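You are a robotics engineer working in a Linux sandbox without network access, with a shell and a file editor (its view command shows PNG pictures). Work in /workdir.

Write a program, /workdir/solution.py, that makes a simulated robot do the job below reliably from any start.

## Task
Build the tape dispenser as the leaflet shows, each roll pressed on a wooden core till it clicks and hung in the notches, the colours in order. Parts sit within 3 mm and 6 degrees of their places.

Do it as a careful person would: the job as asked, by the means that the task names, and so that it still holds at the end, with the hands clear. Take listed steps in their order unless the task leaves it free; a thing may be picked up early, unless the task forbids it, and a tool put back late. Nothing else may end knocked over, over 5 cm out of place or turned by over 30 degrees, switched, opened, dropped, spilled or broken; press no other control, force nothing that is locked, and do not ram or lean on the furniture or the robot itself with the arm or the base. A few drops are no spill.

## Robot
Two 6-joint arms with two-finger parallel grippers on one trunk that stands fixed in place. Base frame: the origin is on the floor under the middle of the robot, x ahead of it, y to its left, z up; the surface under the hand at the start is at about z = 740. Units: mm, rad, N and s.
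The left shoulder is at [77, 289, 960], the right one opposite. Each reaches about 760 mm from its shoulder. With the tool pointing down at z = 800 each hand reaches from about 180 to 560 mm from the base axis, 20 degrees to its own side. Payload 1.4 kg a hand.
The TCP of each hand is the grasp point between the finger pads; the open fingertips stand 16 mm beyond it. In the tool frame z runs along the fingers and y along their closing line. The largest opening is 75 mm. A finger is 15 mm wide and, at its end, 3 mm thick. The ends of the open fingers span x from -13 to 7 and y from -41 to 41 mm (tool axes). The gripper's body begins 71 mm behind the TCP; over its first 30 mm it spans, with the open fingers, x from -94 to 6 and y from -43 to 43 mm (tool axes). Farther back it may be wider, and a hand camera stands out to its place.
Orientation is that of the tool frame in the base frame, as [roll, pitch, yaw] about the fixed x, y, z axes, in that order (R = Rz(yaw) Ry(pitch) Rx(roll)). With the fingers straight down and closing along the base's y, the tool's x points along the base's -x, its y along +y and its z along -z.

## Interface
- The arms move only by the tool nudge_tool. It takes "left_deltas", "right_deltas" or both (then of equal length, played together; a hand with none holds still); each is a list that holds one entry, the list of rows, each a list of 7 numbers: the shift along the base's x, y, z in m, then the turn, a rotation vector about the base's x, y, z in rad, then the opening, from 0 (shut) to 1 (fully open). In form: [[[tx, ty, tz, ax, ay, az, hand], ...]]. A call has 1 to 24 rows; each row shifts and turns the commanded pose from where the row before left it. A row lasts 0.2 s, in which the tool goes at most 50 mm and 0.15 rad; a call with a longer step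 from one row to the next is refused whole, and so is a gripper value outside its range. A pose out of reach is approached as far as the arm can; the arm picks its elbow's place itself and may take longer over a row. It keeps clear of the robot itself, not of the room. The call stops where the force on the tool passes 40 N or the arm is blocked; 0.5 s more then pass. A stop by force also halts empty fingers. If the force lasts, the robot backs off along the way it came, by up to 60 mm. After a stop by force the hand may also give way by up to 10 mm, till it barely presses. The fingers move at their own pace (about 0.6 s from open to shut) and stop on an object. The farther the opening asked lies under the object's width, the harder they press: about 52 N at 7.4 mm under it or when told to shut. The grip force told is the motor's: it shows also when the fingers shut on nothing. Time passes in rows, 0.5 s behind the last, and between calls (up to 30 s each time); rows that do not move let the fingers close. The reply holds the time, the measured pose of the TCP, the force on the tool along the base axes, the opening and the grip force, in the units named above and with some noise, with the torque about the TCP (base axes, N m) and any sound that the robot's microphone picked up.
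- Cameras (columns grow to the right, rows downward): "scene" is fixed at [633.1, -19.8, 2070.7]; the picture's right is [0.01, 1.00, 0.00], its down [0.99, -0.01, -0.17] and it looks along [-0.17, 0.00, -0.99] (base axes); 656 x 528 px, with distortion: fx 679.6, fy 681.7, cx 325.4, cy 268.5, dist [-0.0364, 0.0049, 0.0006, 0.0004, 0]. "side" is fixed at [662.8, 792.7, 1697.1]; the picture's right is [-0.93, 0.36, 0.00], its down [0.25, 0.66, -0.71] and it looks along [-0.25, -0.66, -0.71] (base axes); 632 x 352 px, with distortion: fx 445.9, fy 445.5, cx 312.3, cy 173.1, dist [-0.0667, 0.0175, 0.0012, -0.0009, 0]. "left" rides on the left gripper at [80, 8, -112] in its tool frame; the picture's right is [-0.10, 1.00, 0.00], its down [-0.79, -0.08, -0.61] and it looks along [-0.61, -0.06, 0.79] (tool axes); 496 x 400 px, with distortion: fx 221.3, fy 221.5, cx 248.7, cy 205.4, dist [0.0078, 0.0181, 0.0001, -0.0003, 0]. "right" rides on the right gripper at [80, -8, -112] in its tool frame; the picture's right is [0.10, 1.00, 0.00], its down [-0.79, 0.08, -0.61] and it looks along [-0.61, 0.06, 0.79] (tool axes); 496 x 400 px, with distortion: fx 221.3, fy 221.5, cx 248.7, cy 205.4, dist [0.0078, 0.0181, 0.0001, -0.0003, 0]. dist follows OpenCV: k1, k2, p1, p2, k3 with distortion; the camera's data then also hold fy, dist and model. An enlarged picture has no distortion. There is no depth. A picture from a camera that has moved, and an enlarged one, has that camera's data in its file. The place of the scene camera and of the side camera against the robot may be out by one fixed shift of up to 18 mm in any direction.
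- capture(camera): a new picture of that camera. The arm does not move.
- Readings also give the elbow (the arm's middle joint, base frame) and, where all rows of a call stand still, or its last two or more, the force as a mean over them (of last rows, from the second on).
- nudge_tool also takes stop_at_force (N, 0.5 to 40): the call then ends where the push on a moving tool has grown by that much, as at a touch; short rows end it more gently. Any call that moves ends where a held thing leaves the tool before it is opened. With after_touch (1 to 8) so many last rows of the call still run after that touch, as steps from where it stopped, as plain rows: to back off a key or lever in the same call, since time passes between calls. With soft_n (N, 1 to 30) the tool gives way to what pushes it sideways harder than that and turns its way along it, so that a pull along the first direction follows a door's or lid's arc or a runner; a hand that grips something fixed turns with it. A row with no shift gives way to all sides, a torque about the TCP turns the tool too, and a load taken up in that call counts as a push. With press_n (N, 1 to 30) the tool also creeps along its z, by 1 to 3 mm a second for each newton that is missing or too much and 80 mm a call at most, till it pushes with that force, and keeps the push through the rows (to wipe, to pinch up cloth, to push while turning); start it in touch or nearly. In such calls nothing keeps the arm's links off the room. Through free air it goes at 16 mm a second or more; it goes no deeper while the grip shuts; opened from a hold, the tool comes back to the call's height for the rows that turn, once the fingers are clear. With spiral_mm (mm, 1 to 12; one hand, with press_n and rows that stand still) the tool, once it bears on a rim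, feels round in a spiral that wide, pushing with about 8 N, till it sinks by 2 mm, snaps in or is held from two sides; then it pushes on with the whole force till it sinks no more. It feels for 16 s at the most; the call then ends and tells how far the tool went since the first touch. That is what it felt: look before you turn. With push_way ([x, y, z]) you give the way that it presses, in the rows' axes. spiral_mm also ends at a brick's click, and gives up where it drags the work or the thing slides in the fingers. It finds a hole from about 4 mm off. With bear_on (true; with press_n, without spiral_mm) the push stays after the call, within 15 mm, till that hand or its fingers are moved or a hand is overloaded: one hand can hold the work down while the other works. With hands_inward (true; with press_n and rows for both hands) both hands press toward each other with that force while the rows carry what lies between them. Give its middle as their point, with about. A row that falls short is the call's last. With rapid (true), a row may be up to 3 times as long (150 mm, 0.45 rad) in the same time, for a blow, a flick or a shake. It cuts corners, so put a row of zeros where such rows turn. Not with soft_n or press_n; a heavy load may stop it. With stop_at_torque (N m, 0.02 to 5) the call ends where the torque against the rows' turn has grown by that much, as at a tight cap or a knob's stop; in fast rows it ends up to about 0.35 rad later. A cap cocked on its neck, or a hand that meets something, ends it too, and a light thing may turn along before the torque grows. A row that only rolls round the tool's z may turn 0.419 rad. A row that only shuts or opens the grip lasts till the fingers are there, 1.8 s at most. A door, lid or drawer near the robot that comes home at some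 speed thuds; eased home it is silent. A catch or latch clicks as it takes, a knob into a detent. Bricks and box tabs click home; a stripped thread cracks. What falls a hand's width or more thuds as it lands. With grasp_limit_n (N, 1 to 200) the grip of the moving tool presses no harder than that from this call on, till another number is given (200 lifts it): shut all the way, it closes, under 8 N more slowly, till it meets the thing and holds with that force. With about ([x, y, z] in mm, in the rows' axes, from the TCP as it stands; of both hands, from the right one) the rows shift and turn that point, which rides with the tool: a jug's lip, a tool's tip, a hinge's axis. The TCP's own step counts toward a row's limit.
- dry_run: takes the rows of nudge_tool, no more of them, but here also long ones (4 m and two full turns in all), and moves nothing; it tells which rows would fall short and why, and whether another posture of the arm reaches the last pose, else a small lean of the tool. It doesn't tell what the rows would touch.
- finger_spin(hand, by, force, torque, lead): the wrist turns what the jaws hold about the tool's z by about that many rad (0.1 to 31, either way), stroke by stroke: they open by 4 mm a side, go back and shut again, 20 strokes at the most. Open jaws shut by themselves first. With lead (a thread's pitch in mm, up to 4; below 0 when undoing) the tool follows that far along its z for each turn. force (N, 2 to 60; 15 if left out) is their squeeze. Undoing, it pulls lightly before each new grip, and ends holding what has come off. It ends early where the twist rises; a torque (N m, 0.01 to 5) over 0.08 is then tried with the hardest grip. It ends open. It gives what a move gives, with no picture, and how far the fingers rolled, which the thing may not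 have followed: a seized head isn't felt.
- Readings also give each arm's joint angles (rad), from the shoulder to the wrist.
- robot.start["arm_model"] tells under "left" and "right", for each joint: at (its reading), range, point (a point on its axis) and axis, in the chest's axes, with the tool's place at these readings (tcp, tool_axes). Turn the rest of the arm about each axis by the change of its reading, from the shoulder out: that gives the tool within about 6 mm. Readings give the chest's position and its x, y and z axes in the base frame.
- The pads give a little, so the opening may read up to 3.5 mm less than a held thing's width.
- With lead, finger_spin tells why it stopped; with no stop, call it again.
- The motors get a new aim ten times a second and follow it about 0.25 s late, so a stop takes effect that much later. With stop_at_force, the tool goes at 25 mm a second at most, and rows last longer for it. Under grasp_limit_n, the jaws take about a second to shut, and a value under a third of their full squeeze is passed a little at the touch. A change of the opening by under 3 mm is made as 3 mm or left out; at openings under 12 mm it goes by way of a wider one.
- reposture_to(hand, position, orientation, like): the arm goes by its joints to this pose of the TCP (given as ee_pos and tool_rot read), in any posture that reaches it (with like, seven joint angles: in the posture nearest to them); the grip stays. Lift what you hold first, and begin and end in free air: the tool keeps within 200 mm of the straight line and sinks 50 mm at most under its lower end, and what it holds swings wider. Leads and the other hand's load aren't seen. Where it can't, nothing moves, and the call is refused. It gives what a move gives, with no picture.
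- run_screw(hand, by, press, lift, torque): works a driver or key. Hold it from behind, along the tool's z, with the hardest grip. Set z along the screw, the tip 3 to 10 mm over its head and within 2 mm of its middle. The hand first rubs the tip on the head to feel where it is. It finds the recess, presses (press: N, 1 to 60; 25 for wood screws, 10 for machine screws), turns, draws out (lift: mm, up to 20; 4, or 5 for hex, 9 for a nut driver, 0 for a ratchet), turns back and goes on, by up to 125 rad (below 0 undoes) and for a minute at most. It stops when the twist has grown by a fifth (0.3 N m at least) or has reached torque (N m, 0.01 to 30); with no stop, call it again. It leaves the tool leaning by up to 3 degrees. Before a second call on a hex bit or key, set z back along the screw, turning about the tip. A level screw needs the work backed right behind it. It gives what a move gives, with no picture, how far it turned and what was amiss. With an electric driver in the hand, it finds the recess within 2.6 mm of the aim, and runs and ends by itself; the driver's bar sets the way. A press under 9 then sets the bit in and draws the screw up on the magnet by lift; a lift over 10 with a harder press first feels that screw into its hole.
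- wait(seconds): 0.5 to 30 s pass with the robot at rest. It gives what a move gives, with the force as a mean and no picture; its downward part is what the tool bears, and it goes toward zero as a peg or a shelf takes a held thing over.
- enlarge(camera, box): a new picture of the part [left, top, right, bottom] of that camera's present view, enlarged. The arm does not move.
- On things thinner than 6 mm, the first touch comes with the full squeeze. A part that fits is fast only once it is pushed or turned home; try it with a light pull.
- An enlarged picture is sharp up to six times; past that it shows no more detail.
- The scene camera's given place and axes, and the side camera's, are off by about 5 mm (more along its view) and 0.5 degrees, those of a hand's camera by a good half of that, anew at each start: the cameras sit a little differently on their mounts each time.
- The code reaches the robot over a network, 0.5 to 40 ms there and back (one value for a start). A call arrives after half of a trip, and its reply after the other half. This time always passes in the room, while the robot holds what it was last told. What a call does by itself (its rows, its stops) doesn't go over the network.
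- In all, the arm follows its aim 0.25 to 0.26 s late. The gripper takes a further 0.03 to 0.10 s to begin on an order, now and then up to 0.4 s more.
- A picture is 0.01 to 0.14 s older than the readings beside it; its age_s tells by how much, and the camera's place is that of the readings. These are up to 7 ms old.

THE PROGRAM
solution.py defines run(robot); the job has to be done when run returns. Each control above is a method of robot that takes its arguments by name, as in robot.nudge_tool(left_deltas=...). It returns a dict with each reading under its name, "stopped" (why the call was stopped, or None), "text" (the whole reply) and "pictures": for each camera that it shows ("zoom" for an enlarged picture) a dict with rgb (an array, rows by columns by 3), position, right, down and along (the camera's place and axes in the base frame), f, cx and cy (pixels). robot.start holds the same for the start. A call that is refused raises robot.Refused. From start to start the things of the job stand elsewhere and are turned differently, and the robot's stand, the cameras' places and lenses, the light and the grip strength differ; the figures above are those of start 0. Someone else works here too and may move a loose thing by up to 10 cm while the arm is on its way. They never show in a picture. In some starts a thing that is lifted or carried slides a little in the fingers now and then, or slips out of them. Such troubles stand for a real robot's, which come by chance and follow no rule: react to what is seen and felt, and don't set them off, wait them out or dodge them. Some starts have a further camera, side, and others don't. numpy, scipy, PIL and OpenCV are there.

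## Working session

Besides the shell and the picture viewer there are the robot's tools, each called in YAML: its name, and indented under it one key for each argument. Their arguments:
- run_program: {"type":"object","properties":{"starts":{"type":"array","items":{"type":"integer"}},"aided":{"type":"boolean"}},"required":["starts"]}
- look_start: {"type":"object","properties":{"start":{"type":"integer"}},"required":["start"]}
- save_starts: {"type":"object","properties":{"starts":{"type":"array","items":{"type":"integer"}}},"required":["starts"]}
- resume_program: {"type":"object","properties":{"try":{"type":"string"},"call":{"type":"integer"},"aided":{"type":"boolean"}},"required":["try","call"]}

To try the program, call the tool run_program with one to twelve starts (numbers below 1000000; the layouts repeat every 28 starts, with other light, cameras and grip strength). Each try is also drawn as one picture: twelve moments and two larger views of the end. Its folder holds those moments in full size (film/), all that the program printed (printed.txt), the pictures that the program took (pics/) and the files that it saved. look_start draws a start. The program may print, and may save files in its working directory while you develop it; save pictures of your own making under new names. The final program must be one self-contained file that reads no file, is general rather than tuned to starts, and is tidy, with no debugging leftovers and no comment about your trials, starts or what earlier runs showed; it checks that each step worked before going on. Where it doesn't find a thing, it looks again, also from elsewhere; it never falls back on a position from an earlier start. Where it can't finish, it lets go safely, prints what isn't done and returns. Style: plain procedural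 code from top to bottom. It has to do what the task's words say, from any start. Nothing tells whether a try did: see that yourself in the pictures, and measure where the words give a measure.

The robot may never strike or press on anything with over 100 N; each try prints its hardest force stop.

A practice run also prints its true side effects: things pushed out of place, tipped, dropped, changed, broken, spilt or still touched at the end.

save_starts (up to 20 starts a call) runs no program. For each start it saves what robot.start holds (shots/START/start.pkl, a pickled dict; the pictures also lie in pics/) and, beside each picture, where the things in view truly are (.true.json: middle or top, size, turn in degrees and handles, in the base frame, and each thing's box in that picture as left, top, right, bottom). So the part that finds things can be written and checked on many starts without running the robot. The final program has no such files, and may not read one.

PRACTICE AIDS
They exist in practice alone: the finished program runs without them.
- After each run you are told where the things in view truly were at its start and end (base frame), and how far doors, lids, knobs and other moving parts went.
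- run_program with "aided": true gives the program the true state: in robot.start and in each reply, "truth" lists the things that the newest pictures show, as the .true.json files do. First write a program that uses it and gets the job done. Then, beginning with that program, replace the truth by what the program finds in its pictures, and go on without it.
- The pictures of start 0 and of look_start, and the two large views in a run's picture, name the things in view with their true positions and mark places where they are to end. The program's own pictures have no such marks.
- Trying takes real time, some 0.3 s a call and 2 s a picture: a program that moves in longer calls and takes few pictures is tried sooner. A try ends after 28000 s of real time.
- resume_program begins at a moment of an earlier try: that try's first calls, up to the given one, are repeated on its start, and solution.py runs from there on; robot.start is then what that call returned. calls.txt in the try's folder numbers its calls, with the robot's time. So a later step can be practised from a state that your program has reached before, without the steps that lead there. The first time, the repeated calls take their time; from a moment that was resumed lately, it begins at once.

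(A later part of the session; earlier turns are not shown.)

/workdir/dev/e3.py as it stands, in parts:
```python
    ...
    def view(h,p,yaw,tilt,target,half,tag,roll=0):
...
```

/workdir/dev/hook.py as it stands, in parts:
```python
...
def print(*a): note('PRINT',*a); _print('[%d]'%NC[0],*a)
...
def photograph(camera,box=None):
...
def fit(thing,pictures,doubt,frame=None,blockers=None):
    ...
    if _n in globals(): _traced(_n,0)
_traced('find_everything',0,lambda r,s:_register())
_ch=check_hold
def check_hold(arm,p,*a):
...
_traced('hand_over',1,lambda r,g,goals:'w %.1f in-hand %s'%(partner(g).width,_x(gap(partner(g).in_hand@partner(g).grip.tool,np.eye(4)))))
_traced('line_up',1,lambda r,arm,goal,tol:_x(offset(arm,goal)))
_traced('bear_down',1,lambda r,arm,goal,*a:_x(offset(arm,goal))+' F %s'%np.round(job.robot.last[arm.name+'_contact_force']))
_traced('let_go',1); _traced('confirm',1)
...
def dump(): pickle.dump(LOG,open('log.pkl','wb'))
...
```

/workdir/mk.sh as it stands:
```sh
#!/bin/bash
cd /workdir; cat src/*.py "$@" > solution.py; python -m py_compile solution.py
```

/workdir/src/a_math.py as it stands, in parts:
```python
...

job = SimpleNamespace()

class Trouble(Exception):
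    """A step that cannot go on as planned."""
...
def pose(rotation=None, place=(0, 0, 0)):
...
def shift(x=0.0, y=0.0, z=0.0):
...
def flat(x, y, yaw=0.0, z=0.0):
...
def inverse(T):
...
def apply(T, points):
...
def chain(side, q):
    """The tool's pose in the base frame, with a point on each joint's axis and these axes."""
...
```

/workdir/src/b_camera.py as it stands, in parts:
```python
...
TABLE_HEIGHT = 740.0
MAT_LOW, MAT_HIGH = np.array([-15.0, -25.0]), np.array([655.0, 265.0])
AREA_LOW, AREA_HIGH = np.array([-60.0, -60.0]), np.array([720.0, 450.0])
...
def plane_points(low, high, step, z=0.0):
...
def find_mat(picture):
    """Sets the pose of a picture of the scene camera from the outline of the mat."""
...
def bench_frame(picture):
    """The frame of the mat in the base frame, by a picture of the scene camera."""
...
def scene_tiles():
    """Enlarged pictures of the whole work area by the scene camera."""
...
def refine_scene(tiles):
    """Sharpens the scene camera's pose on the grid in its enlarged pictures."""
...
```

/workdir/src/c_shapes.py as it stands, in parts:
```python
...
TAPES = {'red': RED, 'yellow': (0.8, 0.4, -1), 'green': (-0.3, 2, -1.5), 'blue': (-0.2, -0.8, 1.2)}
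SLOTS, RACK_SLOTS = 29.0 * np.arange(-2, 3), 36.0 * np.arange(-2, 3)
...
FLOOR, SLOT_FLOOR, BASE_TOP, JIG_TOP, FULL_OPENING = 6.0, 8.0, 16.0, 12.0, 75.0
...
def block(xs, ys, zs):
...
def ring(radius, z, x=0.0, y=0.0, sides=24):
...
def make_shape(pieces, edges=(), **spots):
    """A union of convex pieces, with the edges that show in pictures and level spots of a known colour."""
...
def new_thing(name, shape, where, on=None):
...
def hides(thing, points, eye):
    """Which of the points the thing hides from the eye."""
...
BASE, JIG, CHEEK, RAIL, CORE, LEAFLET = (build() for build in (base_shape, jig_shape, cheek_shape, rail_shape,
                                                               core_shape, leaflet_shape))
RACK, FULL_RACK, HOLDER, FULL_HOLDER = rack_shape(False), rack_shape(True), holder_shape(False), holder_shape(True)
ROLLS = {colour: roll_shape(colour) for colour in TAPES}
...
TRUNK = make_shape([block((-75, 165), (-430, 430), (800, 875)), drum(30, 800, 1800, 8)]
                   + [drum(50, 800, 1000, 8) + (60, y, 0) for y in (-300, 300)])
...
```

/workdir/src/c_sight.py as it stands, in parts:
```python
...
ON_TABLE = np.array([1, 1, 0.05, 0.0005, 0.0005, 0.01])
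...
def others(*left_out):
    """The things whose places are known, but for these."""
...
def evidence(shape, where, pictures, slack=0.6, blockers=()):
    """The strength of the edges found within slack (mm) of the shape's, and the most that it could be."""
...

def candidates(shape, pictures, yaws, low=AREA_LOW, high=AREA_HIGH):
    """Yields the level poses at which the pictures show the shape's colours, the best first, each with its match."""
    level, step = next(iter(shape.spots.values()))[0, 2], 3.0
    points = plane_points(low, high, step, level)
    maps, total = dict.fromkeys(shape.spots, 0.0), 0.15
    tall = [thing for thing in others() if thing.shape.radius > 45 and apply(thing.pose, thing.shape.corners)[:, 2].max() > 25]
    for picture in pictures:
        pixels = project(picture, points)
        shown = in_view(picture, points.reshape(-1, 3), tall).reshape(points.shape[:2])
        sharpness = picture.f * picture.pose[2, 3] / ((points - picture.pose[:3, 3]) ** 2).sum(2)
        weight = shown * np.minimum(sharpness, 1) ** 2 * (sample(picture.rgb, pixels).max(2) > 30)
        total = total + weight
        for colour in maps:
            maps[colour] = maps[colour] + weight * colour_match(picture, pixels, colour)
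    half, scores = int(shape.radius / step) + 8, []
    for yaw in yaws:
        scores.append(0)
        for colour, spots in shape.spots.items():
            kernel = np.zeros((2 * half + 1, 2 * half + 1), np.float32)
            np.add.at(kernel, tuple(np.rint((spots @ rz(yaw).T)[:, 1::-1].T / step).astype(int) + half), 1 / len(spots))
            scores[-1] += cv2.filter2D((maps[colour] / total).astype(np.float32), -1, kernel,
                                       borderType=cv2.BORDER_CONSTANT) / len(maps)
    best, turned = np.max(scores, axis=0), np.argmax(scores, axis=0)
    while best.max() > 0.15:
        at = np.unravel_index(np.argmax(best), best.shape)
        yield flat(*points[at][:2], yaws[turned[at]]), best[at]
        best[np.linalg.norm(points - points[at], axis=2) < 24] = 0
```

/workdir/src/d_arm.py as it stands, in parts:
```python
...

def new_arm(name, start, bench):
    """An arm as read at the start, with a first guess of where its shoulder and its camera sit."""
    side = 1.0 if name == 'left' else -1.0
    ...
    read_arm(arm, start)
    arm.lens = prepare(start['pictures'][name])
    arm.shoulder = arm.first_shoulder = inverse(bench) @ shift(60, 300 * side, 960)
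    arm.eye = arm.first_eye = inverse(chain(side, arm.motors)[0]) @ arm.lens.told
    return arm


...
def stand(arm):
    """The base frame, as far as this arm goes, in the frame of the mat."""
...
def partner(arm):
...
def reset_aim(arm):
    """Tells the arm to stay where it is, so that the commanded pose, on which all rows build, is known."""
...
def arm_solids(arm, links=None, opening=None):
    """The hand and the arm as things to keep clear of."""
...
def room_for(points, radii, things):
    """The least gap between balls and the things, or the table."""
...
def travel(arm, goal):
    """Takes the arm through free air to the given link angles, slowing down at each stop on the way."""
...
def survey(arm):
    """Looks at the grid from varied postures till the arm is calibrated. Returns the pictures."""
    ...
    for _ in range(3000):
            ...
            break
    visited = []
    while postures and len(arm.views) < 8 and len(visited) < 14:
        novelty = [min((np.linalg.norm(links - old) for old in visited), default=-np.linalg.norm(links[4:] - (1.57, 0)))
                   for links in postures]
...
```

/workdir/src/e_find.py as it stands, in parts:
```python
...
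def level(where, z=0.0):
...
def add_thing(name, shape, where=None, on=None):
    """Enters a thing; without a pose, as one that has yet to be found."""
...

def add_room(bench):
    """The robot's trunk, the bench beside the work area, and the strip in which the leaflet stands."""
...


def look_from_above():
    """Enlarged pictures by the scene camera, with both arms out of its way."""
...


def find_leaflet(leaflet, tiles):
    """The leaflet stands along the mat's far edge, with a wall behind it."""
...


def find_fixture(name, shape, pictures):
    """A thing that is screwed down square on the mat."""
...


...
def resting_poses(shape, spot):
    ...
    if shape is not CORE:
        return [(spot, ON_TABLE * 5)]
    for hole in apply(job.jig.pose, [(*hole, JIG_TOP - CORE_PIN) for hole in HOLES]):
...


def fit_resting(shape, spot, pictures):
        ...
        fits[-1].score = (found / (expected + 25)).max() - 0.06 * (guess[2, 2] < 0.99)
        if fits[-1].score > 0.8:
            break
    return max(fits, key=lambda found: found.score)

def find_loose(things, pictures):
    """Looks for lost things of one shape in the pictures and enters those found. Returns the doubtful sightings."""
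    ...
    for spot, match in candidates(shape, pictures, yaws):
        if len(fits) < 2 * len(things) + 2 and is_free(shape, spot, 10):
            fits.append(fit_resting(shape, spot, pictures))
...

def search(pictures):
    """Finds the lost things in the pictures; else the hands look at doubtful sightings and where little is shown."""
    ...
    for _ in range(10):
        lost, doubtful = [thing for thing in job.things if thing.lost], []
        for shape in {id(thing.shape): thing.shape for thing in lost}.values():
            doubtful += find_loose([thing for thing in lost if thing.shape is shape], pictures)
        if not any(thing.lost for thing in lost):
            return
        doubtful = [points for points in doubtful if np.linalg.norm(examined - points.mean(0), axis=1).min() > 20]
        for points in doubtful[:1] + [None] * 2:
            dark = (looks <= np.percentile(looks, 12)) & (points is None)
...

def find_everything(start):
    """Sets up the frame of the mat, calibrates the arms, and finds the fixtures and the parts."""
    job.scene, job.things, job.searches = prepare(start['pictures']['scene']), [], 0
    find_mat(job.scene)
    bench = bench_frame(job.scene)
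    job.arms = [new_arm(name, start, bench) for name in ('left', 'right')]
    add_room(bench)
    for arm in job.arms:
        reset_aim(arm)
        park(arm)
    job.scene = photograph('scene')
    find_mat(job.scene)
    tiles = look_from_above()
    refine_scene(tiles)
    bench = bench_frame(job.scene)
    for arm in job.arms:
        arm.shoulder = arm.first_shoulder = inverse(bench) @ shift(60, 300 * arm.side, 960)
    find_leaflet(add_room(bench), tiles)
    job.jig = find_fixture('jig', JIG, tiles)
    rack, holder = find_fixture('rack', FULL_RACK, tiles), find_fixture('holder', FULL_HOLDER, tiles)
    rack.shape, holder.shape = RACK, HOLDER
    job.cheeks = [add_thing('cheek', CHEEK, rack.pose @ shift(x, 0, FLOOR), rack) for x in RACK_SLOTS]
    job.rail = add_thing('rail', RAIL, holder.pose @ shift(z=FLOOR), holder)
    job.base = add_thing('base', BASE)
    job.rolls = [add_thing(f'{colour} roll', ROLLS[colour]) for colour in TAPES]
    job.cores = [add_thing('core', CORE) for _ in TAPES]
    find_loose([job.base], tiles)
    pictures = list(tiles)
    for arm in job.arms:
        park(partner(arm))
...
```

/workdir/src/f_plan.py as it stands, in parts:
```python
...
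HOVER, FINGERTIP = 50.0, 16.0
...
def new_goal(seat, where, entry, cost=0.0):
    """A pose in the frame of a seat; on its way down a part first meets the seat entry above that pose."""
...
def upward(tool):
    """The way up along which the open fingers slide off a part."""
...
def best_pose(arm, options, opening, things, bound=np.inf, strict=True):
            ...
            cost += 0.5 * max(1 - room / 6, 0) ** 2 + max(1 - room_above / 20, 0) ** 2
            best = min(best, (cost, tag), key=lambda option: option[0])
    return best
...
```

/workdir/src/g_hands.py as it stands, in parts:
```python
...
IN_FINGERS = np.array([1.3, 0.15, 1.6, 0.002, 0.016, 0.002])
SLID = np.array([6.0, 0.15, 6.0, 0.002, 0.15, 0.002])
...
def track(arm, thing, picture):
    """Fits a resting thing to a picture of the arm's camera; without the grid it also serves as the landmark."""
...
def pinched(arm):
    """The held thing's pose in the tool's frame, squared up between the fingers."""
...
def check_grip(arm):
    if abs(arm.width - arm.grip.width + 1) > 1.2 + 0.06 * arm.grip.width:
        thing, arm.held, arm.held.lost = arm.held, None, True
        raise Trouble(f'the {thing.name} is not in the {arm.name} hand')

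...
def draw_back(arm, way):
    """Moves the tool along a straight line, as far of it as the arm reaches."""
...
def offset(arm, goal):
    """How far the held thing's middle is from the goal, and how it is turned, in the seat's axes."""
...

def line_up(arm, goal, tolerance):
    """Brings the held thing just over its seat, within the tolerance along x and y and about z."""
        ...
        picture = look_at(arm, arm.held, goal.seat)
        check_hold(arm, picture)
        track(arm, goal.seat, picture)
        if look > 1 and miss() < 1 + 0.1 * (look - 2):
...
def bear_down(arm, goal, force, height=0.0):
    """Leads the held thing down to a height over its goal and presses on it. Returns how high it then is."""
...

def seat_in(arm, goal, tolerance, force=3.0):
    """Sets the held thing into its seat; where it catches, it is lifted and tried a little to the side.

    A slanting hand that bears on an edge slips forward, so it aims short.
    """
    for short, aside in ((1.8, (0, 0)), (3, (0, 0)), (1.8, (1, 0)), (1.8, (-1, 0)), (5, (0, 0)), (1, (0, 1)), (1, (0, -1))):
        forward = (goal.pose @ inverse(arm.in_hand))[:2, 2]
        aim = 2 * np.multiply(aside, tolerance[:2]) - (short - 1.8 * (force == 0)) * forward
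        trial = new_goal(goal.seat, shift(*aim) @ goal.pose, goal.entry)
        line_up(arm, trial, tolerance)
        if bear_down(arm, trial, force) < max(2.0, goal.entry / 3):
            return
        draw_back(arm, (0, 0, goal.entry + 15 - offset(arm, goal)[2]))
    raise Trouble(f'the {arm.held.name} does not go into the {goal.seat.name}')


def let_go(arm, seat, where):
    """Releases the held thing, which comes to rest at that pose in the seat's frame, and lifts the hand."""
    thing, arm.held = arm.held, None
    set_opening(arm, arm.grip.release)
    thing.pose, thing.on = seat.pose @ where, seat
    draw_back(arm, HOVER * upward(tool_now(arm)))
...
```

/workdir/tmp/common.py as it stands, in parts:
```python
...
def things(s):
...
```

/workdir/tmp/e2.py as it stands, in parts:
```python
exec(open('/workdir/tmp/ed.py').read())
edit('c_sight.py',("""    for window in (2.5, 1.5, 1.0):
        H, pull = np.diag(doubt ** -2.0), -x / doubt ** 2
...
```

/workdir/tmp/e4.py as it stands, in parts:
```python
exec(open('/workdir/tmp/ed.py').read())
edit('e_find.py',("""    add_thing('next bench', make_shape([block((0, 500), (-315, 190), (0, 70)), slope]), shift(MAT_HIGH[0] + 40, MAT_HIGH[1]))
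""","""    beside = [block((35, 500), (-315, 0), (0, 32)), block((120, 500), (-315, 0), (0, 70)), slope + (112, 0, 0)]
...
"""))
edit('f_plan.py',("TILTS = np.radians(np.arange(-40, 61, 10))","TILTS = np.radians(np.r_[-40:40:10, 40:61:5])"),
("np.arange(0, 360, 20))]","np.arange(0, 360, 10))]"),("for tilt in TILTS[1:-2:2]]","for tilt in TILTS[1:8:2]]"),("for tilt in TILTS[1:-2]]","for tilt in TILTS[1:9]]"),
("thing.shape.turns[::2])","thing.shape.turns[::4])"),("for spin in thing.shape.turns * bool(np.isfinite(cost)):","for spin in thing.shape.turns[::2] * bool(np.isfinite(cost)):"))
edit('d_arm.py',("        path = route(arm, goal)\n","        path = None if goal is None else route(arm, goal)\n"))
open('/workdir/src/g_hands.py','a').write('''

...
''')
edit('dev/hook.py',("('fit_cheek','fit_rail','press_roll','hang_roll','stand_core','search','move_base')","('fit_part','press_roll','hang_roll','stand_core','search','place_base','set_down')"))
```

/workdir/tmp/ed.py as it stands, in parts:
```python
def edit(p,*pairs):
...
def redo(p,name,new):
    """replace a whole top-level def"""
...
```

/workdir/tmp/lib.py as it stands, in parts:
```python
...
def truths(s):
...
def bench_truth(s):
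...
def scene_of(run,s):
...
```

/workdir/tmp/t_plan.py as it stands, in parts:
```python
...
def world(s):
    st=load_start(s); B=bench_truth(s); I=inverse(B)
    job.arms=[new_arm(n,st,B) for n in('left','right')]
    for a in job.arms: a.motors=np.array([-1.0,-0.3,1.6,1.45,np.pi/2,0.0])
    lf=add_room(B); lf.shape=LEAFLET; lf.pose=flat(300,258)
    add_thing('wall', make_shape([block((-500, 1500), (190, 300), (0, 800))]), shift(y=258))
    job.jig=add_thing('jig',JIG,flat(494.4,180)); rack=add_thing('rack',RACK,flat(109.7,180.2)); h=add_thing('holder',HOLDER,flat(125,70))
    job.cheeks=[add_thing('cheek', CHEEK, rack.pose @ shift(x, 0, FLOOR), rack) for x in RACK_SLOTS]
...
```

```bash
cd /workdir && sed -n 80,151p src/a_math.py; cat > tmp/t1.py <<'E'
exec(open('/workdir/tmp/lib.py').read())
C={}
for f in glob.glob('/workdir/shots/*/start.pkl'):
    C[int(f.split('/')[3])]=pickle.load(open(f,'rb'))['pictures']['scene']['position']
for d in glob.glob('/workdir/runs/02[78]*'):
    try:
        e=[e for e in pickle.load(open(d+'/log.pkl','rb')) if e['kind']=='scene'][0]; C[int(d.split('start')[1])]=e['pic'].told[:3,3]
    except Exception as x: pass
pickle.dump(C,open('tmp/cams.pkl','wb'))
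print(' '.join('%d(%d,%d,%d)'%(s,*np.array(C[s])/10) for s in sorted(C)))
E
python tmp/t1.py
```

```text
    """What a small twist at one point comes to at a point that far from it."""
    J = np.eye(6)
    J[:3, 3:] = np.cross(np.eye(3), offset).T
    return J


def between(first, last, step, step_angle=0.1):
    """Poses along the straight way from first (left out) to last."""
    x = gap(last, first)
    count = int(max(np.linalg.norm(x[:3]) / step, np.linalg.norm(x[3:]) / step_angle)) + 1
    return [twist(first, x * k / count) for k in range(1, count + 1)]


def pointing(yaw, tilt=0.0):
    """Tool axes with the fingers down, then leant forward by tilt; the camera is on the side away from yaw."""
    return rz(yaw) @ ry(-tilt) @ np.diag([-1.0, 1.0, -1.0])


# ---------------------------------------------------------------- kinematics

JOINT_LOW = np.array([-2.58, -1.53, 0.04, -1.535, 0.04, -2.059])
JOINT_HIGH = np.array([3.01, 2.05, 3.05, 1.535, 3.10, 2.059])
UPPER_ARM, FOREARM, FOREARM_BEND = 264.0, np.hypot(60.0, 245.0), np.arctan2(60.0, 245.0)
STRAIGHT = FOREARM_BEND + 0.12


def chain(side, q):
    """The tool's pose in the base frame, with a point on each joint's axis and these axes."""
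    R0 = rz(-side * q[0])
    R1, R2, R3 = (R0 @ ry(angle) for angle in np.cumsum(q[1:4]))
    R4 = R3 @ rx(-side * q[4])
    R5 = R4 @ ry(q[5])
    points = np.cumsum([(60, 300 * side, 960), 20 * R0[:, 0], UPPER_ARM * R1[:, 2], R2 @ (-60, 0, 245),
                        74 * R3[:, 2], (0, 0, 0)], axis=0)
    axes = np.array([(0, 0, -side), R0[:, 1], R0[:, 1], R0[:, 1], -side * R3[:, 0], R4[:, 1]])
    return pose(R5 @ rx(side * np.pi / 2), points[5] + R5 @ (44, -166.3 * side, 0)), points, axes


def jacobian(points, axes, at):
    return np.vstack([np.cross(axes, at - points).T, axes.T])


def joints_for(side, T):
    """The joint angles for a tool pose in the base frame, or None where the arm is too short."""
    wrist = T[:3, 3] - T[:3, :3] @ (44, 0, 166.3) - (60, 300 * side, 960)
    azimuth = np.arctan2(wrist[1], wrist[0])
    R = rz(-azimuth) @ T[:3, :3]
    swing, pitch = np.arccos(np.clip(-side * R[1, 2], -1, 1)), np.arctan2(R[0, 2], R[2, 2]) % (2 * np.pi)
    out, up = np.hypot(wrist[0], wrist[1]) - 20 - 74 * np.sin(pitch), wrist[2] - 74 * np.cos(pitch)
    cosine = (out ** 2 + up ** 2 - UPPER_ARM ** 2 - FOREARM ** 2) / (2 * UPPER_ARM * FOREARM)
    if abs(cosine) > 1:
        return None
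    bend = np.arccos(cosine)
    shoulder = np.arctan2(out, up) - np.arctan2(FOREARM * np.sin(bend), UPPER_ARM + FOREARM * cosine)
    elbow = bend + FOREARM_BEND
    roll = (ry(pitch) @ rx(-side * swing)).T @ R @ rx(-side * np.pi / 2)
    return np.array([-side * azimuth, shoulder, elbow, pitch - shoulder - elbow, swing,
                     np.arctan2(roll[0, 2], roll[0, 0])])


def gravity_load(side, q):
    """The torque of the arm's own weight on each joint, N m."""
    tool, points, axes = chain(side, q)
    masses = ((1, 1.47, points[1:3].mean(0)), (2, 0.98, points[2:4].mean(0)), (3, 0.8, points[4]),
              (5, 0.7, apply(tool, (-44, 0, -110))))
    load = np.zeros(6)
    for last, mass, centre in masses:
        moment = (centre - points[:last + 1]) * mass * 9.81e-3
        load[:last + 1] += axes[:last + 1, 1] * moment[:, 0] - axes[:last + 1, 0] * moment[:, 1]
    return load


0(63,-1,207) 1(50,56,156) 2(85,32,151) 3(62,40,148) 4(65,98,149) 5(51,81,175) 6(63,-83,138) 7(56,88,174) 8(56,93,157) 9(66,66,147) 10(61,-65,156) 11(110,44,182) 12(53,-64,157) 13(44,-68,149) 14(54,71,190) 15(68,139,167) 16(60,76,144) 17(63,54,134) 18(73,103,153) 19(-14,-5,150) 20(114,47,160) 21(61,72,147) 22(104,28,185) 23(106,53,171) 24(59,62,151) 25(63,87,175) 26(64,65,134) 27(-46,130,179) 112(34,66,135) 113(58,41,151) 114(75,50,143) 115(78,81,147) 116(47,63,154) 119(67,66,135) 121(56,69,146) 123(-24,-15,148) 125(52,-87,175) 126(59,59,136) 128(53,67,156) 129(61,90,170) 145(46,69,134) 146(16,-75,142) 148(56,67,132) 150(47,-73,146) 154(59,64,147) 155(91,173,199) 158(55,77,135) 159(8,-64,137) 160(63,65,136) 161(62,-48,155) 162(58,65,140) 163(63,56,145)
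```

```bash
cd /workdir
cat > tmp/t1.py <<'E'
exec(open('/workdir/tmp/t_plan.py').read().split("if __name__")[0])
C=pickle.load(open('tmp/cams.pkl','rb'))
P={'now':[-1.0,-0.3,1.6,1.45,np.pi/2,0],'side':[-1.6,-0.3,1.6,1.45,np.pi/2,0],'in':[-0.5,-0.3,1.6,1.45,np.pi/2,0],'tuck':[-1.0,-0.9,2.3,1.3,np.pi/2,0],'tuck2':[-1.6,-0.7,2.3,1.3,np.pi/2,0],'low':[-1.2,0.2,2.0,0.9,np.pi/2,0],'back':[-2.2,-0.3,1.6,1.45,np.pi/2,0]}
for k,q in P.items(): print(k,chain(-1,np.array(q))[0][:3,3].round(),chain(-1,np.array(q))[1][2].round())
spots=plane_points((0,0),(680,420),30,5).reshape(-1,3); spots=spots[(spots[:,1]<265)|(spots[:,0]>520)]
R={}
for s in sorted(C):
    world(s%28); eye=apply(inverse(bench_truth(s)),C[s]); r=[]
    for a in job.arms:
        r.append([np.any([hides(t,spots,eye) for t in arm_solids(a,np.array(q),75)],axis=0).mean() for q in P.values()])
    R[s]=np.array(r)
    if R[s][:,0].max()>.04: print(s,(R[s]*100).round().astype(int).tolist())
A=np.array(list(R.values())); print(list(P)); print('mean',A.mean(0)*100); print('max',A.max(0)*100); print('best-of max',A.min(2).max(0))
E
python tmp/t1.py
```

```text
now [ 175. -479. 1097.] [  29. -251. 1212.]
side [  54. -513. 1097.] [  62. -242. 1212.]
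in [ 247. -402. 1097.] [   9. -272. 1212.]
tuck [ 118. -390.  989.] [ -41. -143. 1124.]
tuck2 [  57. -411.  971.] [  64. -150. 1162.]
low [ 159. -553.  881.] [  86. -368. 1219.]
back [ -65. -472. 1097.] [  94. -253. 1212.]
27 [[23, 43, 19, 44, 40, 57, 19], [0, 0, 0, 0, 0, 0, 0]]
123 [[0, 0, 0, 0, 0, 0, 0], [6, 8, 2, 22, 32, 0, 5]]
146 [[0, 0, 0, 0, 0, 0, 0], [16, 0, 29, 0, 0, 0, 0]]
159 [[0, 0, 0, 0, 0, 0, 0], [87, 2, 50, 11, 0, 39, 0]]
['now', 'side', 'in', 'tuck', 'tuck2', 'low', 'back']
mean [[0.44 0.83 0.7  0.85 0.76 1.09 0.36]
 [2.1  0.27 1.54 0.69 1.22 0.75 0.18]]
max [[22.84 43.1  18.53 44.4  39.66 56.9  18.97]
 [87.07  7.76 49.57 22.41 32.33 39.22  4.74]]
best-of max [0.19 0.  ]
```

```bash
cd /workdir && cat > tmp/e5.py <<'E'
exec(open('/workdir/tmp/ed.py').read())
redo('d_arm.py','park','''
def resting_place(arm, eye):
    """The angles with which the arm, folded away to its own side, hides least of the bench from that eye."""
    spots = apply(stand(arm), plane_points((200, -400), (700, 300), 40, TABLE_HEIGHT).reshape(-1, 3))
    postures = [np.array([-swing, -0.3, 1.6, 1.45, np.pi / 2, 0.0]) for swing in (1.0, 1.3, 1.6, 0.6, 2.0)]
    hidden = [np.any([hides(solid, spots, apply(stand(arm), eye)) for solid in arm_solids(arm, links)], axis=0).mean()
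              for links in postures]
    return postures[int(np.argmin(hidden + 0.01 * np.arange(len(postures))))]


def park(arm):
    """Takes the arm out of the other's way and the scene camera's view."""
    if np.abs(arm.motors - arm.rest).max() > 0.1:
        travel(arm, arm.rest + arm.link_fit[:6])
''')
edit('d_arm.py',("def new_arm(name, start, bench):","def new_arm(name, start):"),
("    arm.shoulder = arm.first_shoulder = inverse(bench) @ shift(60, 300 * side, 960)\n","    arm.shoulder = arm.first_shoulder = shift(60, 300 * side, 960 - TABLE_HEIGHT)\n    arm.rest = resting_place(arm, start['pictures']['scene']['position'])\n"))
redo('e_find.py','add_room','''
def add_room(bench, tiles):
    """Enters the bench beside the work area, and the leaflet that stands along the mat's far edge, before a wall."""
    job.trunk.pose = inverse(bench)
    slope = np.array([(x, y, z) for x in (0, 1500) for y, z in ((-15, 0), (130, 263), (190, 0))], float)
    beside = [block((35, 500), (-315, 0), (0, 32)), block((120, 500), (-315, 0), (0, 70)), slope + (112, 0, 0)]
    add_thing('next bench', make_shape(beside), shift(*MAT_HIGH))
    guesses = [flat(x, MAT_HIGH[1] - y, yaw) for x in range(150, 510, 10) for y in (0, 10) for yaw in (-0.025, 0.025)]
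    leaflet = add_thing('leaflet', LEAFLET, max(guesses, key=lambda guess: evidence(LEAFLET, guess, tiles, 6)[0]))
    leaflet.pose = fit(leaflet, tiles, (6, 6, 0.3, 0.01, 0.001, 0.02)).pose
    add_thing('wall', make_shape([block((-500, 1500), (190, 300), (0, 800))]), shift(y=leaflet.pose[1, 3]))
''')
redo('e_find.py','find_leaflet',''); redo('e_find.py','find_fixture','')
redo('e_find.py','is_free','''
def is_free(shape, where, roughly=False):
    """Whether a shape can stand there without cutting into what is known; roughly tries only its heart."""
    heart = apply(where, shape.middle + 0.4 * (shape.skin - shape.middle)) * (1, 1, 0) + (0, 0, 6)
    inner = heart if roughly else np.r_[heart, apply(where, shape.skin)]
    return room_for(inner, np.zeros(len(inner)), others(job.jig) if shape is CORE else others()) > -3
''')
edit('e_find.py',("is_free(shape, spot, 10)","is_free(shape, spot, True)"),("len(fits) < 2 * len(things) + 2","len(fits) < 2 * len(things) + 4"),
("        if fits[-1].score > 0.8:\n","        if not 0.3 < max(found.score for found in fits) < 0.8:\n"),
("        return [(spot, ON_TABLE * 5)]","        return [(spot, ON_TABLE * (6, 6, 1, 1, 1, 5 if shape is BASE else 1))]"))
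edit('e_find.py',("def search(pictures):","""def find_lost(pictures):
    \"\"\"Looks for all lost things in the pictures. Returns the doubtful sightings.\"\"\"
    lost = [thing for thing in job.things if thing.lost]
    return [points for shape in {id(thing.shape): thing.shape for thing in lost}.values()
            for points in find_loose([thing for thing in lost if thing.shape is shape], pictures)]


def search(pictures):"""),
("""        lost, doubtful = [thing for thing in job.things if thing.lost], []
        for shape in {id(thing.shape): thing.shape for thing in lost}.values():
            doubtful += find_loose([thing for thing in lost if thing.shape is shape], pictures)
        if not any(thing.lost for thing in lost):
            return
        doubtful = [points for points in doubtful if np.linalg.norm(examined - points.mean(0), axis=1).min() > 20]
""","""        doubtful = [points for points in find_lost(pictures) if np.linalg.norm(examined - points.mean(0), axis=1).min() > 20]
        if not any(thing.lost for thing in job.things):
            return
"""))
redo('e_find.py','find_everything','''
def find_everything(start):
    """Sets up the frame of the mat, calibrates the arms, and finds the fixtures and the parts."""
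    job.trunk, job.mat = add_thing('trunk', TRUNK, shift(z=-TABLE_HEIGHT)), new_thing('mat', None, np.eye(4))
    job.arms = [new_arm(name, start) for name in ('left', 'right')]
    for arm in job.arms:
        reset_aim(arm)
        park(arm)
    job.scene = photograph('scene')
    find_mat(job.scene)
    tiles = scene_tiles()
    refine_scene(tiles)
    bench = bench_frame(job.scene)
    for arm in job.arms:
        arm.shoulder = arm.first_shoulder = inverse(bench) @ shift(z=TABLE_HEIGHT) @ arm.shoulder
    add_room(bench, behind_arms(tiles))
    job.jig, job.base = add_thing('jig', JIG), add_thing('base', BASE)
    rack, holder = add_thing('rack', FULL_RACK), add_thing('holder', FULL_HOLDER)
    find_lost(tiles)
    pictures = tiles + survey(job.arms[0]) + survey(job.arms[1])
    left, right = (arm.shoulder[:3, 3] for arm in job.arms)
    job.trunk.pose = flat(*(left + right)[:2] / 2, np.arctan2(*(left - right)[1::-1]) - np.pi / 2, -TABLE_HEIGHT) @ shift(-60)
    job.rolls = [add_thing(f'{colour} roll', ROLLS[colour]) for colour in TAPES]
    job.cores = [add_thing('core', CORE) for _ in TAPES]
    search(pictures)
    rack.shape, holder.shape = RACK, HOLDER
    job.cheeks = [add_thing('cheek', CHEEK, level(rack.pose) @ shift(x, 0, FLOOR), rack) for x in RACK_SLOTS]
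    job.rail = add_thing('rail', RAIL, level(holder.pose) @ shift(z=FLOOR), holder)
''')
redo('e_find.py','look_from_above','''
def behind_arms(tiles):
    """Notes in pictures of the scene camera where the arms stand."""
    for tile in tiles:
        tile.hand = [solid for arm in job.arms for solid in arm_solids(arm)]
    return tiles


def look_from_above():
    """Enlarged pictures by the scene camera, with both arms out of its way."""
    for arm in job.arms:
        park(arm)
    return behind_arms(scene_tiles())
''')
edit('d_arm.py',("    visited = []\n    while postures","    visited = []\n    park(partner(arm))\n    while postures"))
edit('a_math.py',("job = SimpleNamespace()","job = SimpleNamespace(things=[], searches=0)"))
edit('c_sight.py',("def candidates(shape, pictures, yaws, low=AREA_LOW, high=AREA_HIGH):","def candidates(shape, pictures, yaws):"),("plane_points(low, high, step, level)","plane_points(AREA_LOW, AREA_HIGH, step, level)"),
("""    best, turned = np.max(scores, axis=0), np.argmax(scores, axis=0)
    while best.max() > 0.15:""","""    match, turned = np.max(scores, axis=0), np.argmax(scores, axis=0)
    best = match - 0.6 * cv2.blur(match, (25, 25))
    while best.max() > 0.1:"""),("yaws[turned[at]]), best[at]","yaws[turned[at]]), match[at]"))
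edit('g_hands.py',("        thing, arm.held, arm.held.lost = arm.held, None, True\n","        thing, arm.held = arm.held, None\n        thing.lost = True\n"))
redo('g_hands.py','check_hold','''
def check_hold(arm, picture, fresh=False, margin=0.17):
    """Makes sure that the thing is still in the hand, and measures how it sits there if it is fresh or has slid.

    It counts as slid where another pose fits the picture better by the margin.
    """
    check_grip(arm)
    arm.held.pose = picture.tool @ pinched(arm)
    kept, slid = (fit(arm.held, [picture], doubt, picture.tool) for doubt in (IN_FINGERS, SLID))
    if slid.score > kept.score + margin:
        arm.held.pose = slid.pose
    elif fresh:
        arm.held.pose = kept.pose
    arm.in_hand = inverse(picture.tool) @ arm.held.pose
''')
redo('g_hands.py','seat_in','''
def seat_in(arm, goal, tolerance, force=3.0):
    """Sets the held thing into its seat; where it catches, it is lifted and tried a little to the side.

    An arm that bears on an edge slips outward, so it aims short.
    """
    short = (apply(inverse(goal.seat.pose), arm.shoulder[:3, 3]) - goal.pose[:3, 3])[:2]
    short /= np.linalg.norm(short)
    for attempt, aside in enumerate(((0, 0), short, (1.2, 0), (-1.2, 0), (0, 1.4), (0, -2.4), (0, 3))):
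        trial = new_goal(goal.seat, shift(*(short * (force > 0) + aside)) @ goal.pose, goal.entry)
        line_up(arm, trial, tolerance, 0.17 if attempt < 4 else 0.06)
        if bear_down(arm, trial, force) < max(2.0, goal.entry / 3):
            return
        draw_back(arm, (0, 0, goal.entry + 15 - offset(arm, goal)[2]))
    raise Trouble(f'the {arm.held.name} does not go into the {goal.seat.name}')
''')
edit('g_hands.py',("def line_up(arm, goal, tolerance):","def line_up(arm, goal, tolerance, margin):"),("        check_hold(arm, picture)\n        track(arm, goal.seat","        check_hold(arm, picture, False, margin)\n        track(arm, goal.seat"))
edit('f_plan.py',("            best = min(best, (cost, tag), key=lambda option: option[0])","""            eye = apply(tool, arm.eye[:3, 3]) + HOVER * upward(tool)
            cost += 3 * hides(job.trunk, apply(tool, ring(15, FINGERTIP, sides=6)), eye).mean()
            best = min(best, (cost, tag), key=lambda option: option[0])"""))
edit('dev/hook.py',("lambda r,arm,goal,tol:","lambda r,arm,goal,*a:"))
# offline helpers
s=open('tmp/t_plan.py').read()
s=s.replace("""    job.arms=[new_arm(n,st,B) for n in('left','right')]
    for a in job.arms: a.motors=np.array([-1.0,-0.3,1.6,1.45,np.pi/2,0.0])
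    lf=add_room(B); lf.shape=LEAFLET; lf.pose=flat(300,258)
    add_thing('wall', make_shape([block((-500, 1500), (190, 300), (0, 800))]), shift(y=258))
""","""    job.things=[]; job.trunk, job.mat = add_thing('trunk', TRUNK, I), new_thing('mat', None, np.eye(4))
    job.arms=[new_arm(n,st) for n in('left','right')]
    for a in job.arms: a.motors=a.rest.copy(); a.shoulder=I@shift(z=740)@a.shoulder
    add_room(B,[]); lf=job.things[-2]; lf.pose=flat(300,258); job.things[-1].pose=shift(y=258)
""")
open('tmp/t_plan.py','w').write(s)
E
python tmp/e5.py && cat > tmp/t_find2.py <<'E'
exec(open('/workdir/tmp/lib.py').read())
_fr=fit_resting; FR=[]
def fit_resting(*a): f=_fr(*a); FR.append((a[0],f)); return f
for a in sys.argv[1:]:
    run,s=a.split(':'); s=int(s)
    t0=time.time(); L,T=scene_of(run,s); bench=bench_frame(job.scene); job.trunk=add_thing('trunk',TRUNK,np.eye(4)); add_room(bench,T); FR.clear()
    n=len(job.things); job.jig=add_thing('jig',JIG); add_thing('base',BASE); add_thing('rack',FULL_RACK); add_thing('holder',FULL_HOLDER); find_lost(T); first=[t.name for t in job.things if t.lost]
    P=T+[e['pic'] for e in L if e['kind']=='sight' and e['pic'].support and e.get('bench') is None][:16]
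    t1=time.time(); [add_thing(c,ROLLS[c]) for c in TAPES]; [add_thing('core',CORE) for _ in range(4)]; D=find_lost(P)
    I=inverse(bench_truth(s)); TR=[(t['name'],apply(I,t['centre']),t) for t in truths(s)]+[('jig',np.array([494.7,180,6]),{'tilt':0}),('rack',np.array([110,180,29.5]),{'tilt':0}),('holder',np.array([125,70,14]),{'tilt':0})]
    o=[]
    for t in others()[n:]:
        c=apply(t.pose,t.shape.middle); k=[x for x in TR if t.name in x[0] and('base' in x[0])==(t.name=='base')]
        if k:
            x=min(k,key=lambda x:np.linalg.norm(x[1]-c)); e=np.linalg.norm(x[1]-c)
            if e>2: o.append('%s %.1f'%(t.name,e))
    acc=[f for sh,f in FR if any(t.pose is f.pose for t in job.things)]; rej=[f for sh,f in FR if not any(t.pose is f.pose for t in job.things) and is_free(sh,f.pose)]
    print(s,'%.0f+%.0fs'%(t1-t0,time.time()-t1),o,'min acc %.2f/%.2f'%(min(f.score for f in acc),min(f.merit for f in acc)),'rej',[('%.2f/%.2f'%(f.score,f.merit)) for f in sorted(rej,key=lambda f:-f.merit)[:1]],first,'MISSING',[t.name for t in job.things if t.lost],[d.mean(0)[:2].round() for d in D],flush=True)
E
(timeout 570 python tmp/t_find2.py 028:146 028:150 027:123 027:116 028:145 028:148 028:154 & timeout 570 python tmp/t_find2.py 028:155 028:158 028:160 028:161 028:162 028:163 027:115; wait)
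```

```text
146 20+85s [] min acc 0.69/0.89 rej ['0.75/0.99'] [] MISSING [] []
155 21+91s [] min acc 0.68/0.89 rej ['0.83/1.03'] [] MISSING [] []
150 14+88s [] min acc 0.70/0.92 rej ['0.77/0.98'] [] MISSING [] []
158 25+77s [] min acc 0.70/0.92 rej ['0.80/1.01'] [] MISSING [] []
160 25+78s [] min acc 0.64/0.85 rej ['0.83/1.01'] [] MISSING [] []
123 19+102s [] min acc 0.71/0.92 rej ['0.74/0.95'] [] MISSING [] []
161 17+82s [] min acc 0.71/0.95 rej ['0.73/0.96'] [] MISSING [] []
116 23+86s ['core 2.1', 'core 2.1', 'core 2.1', 'core 2.1'] min acc 0.75/1.00 rej ['0.82/0.98'] [] MISSING [] []
162 20+83s [] min acc 0.71/0.93 rej ['0.84/1.03'] [] MISSING [] []
145 26+84s [] min acc 0.70/0.81 rej ['0.79/1.04'] [] MISSING [] []
```

```bash
cd /workdir && wc -l src/*.py && ./mk.sh dev/hook.py && python -c "import ast;ast.parse(open('solution.py').read())"
```

```text
  151 src/a_math.py
  191 src/b_camera.py
  243 src/c_shapes.py
  167 src/c_sight.py
  465 src/d_arm.py
  181 src/e_find.py
  171 src/f_plan.py
  255 src/g_hands.py
  160 src/h_job.py
 1984 total
```

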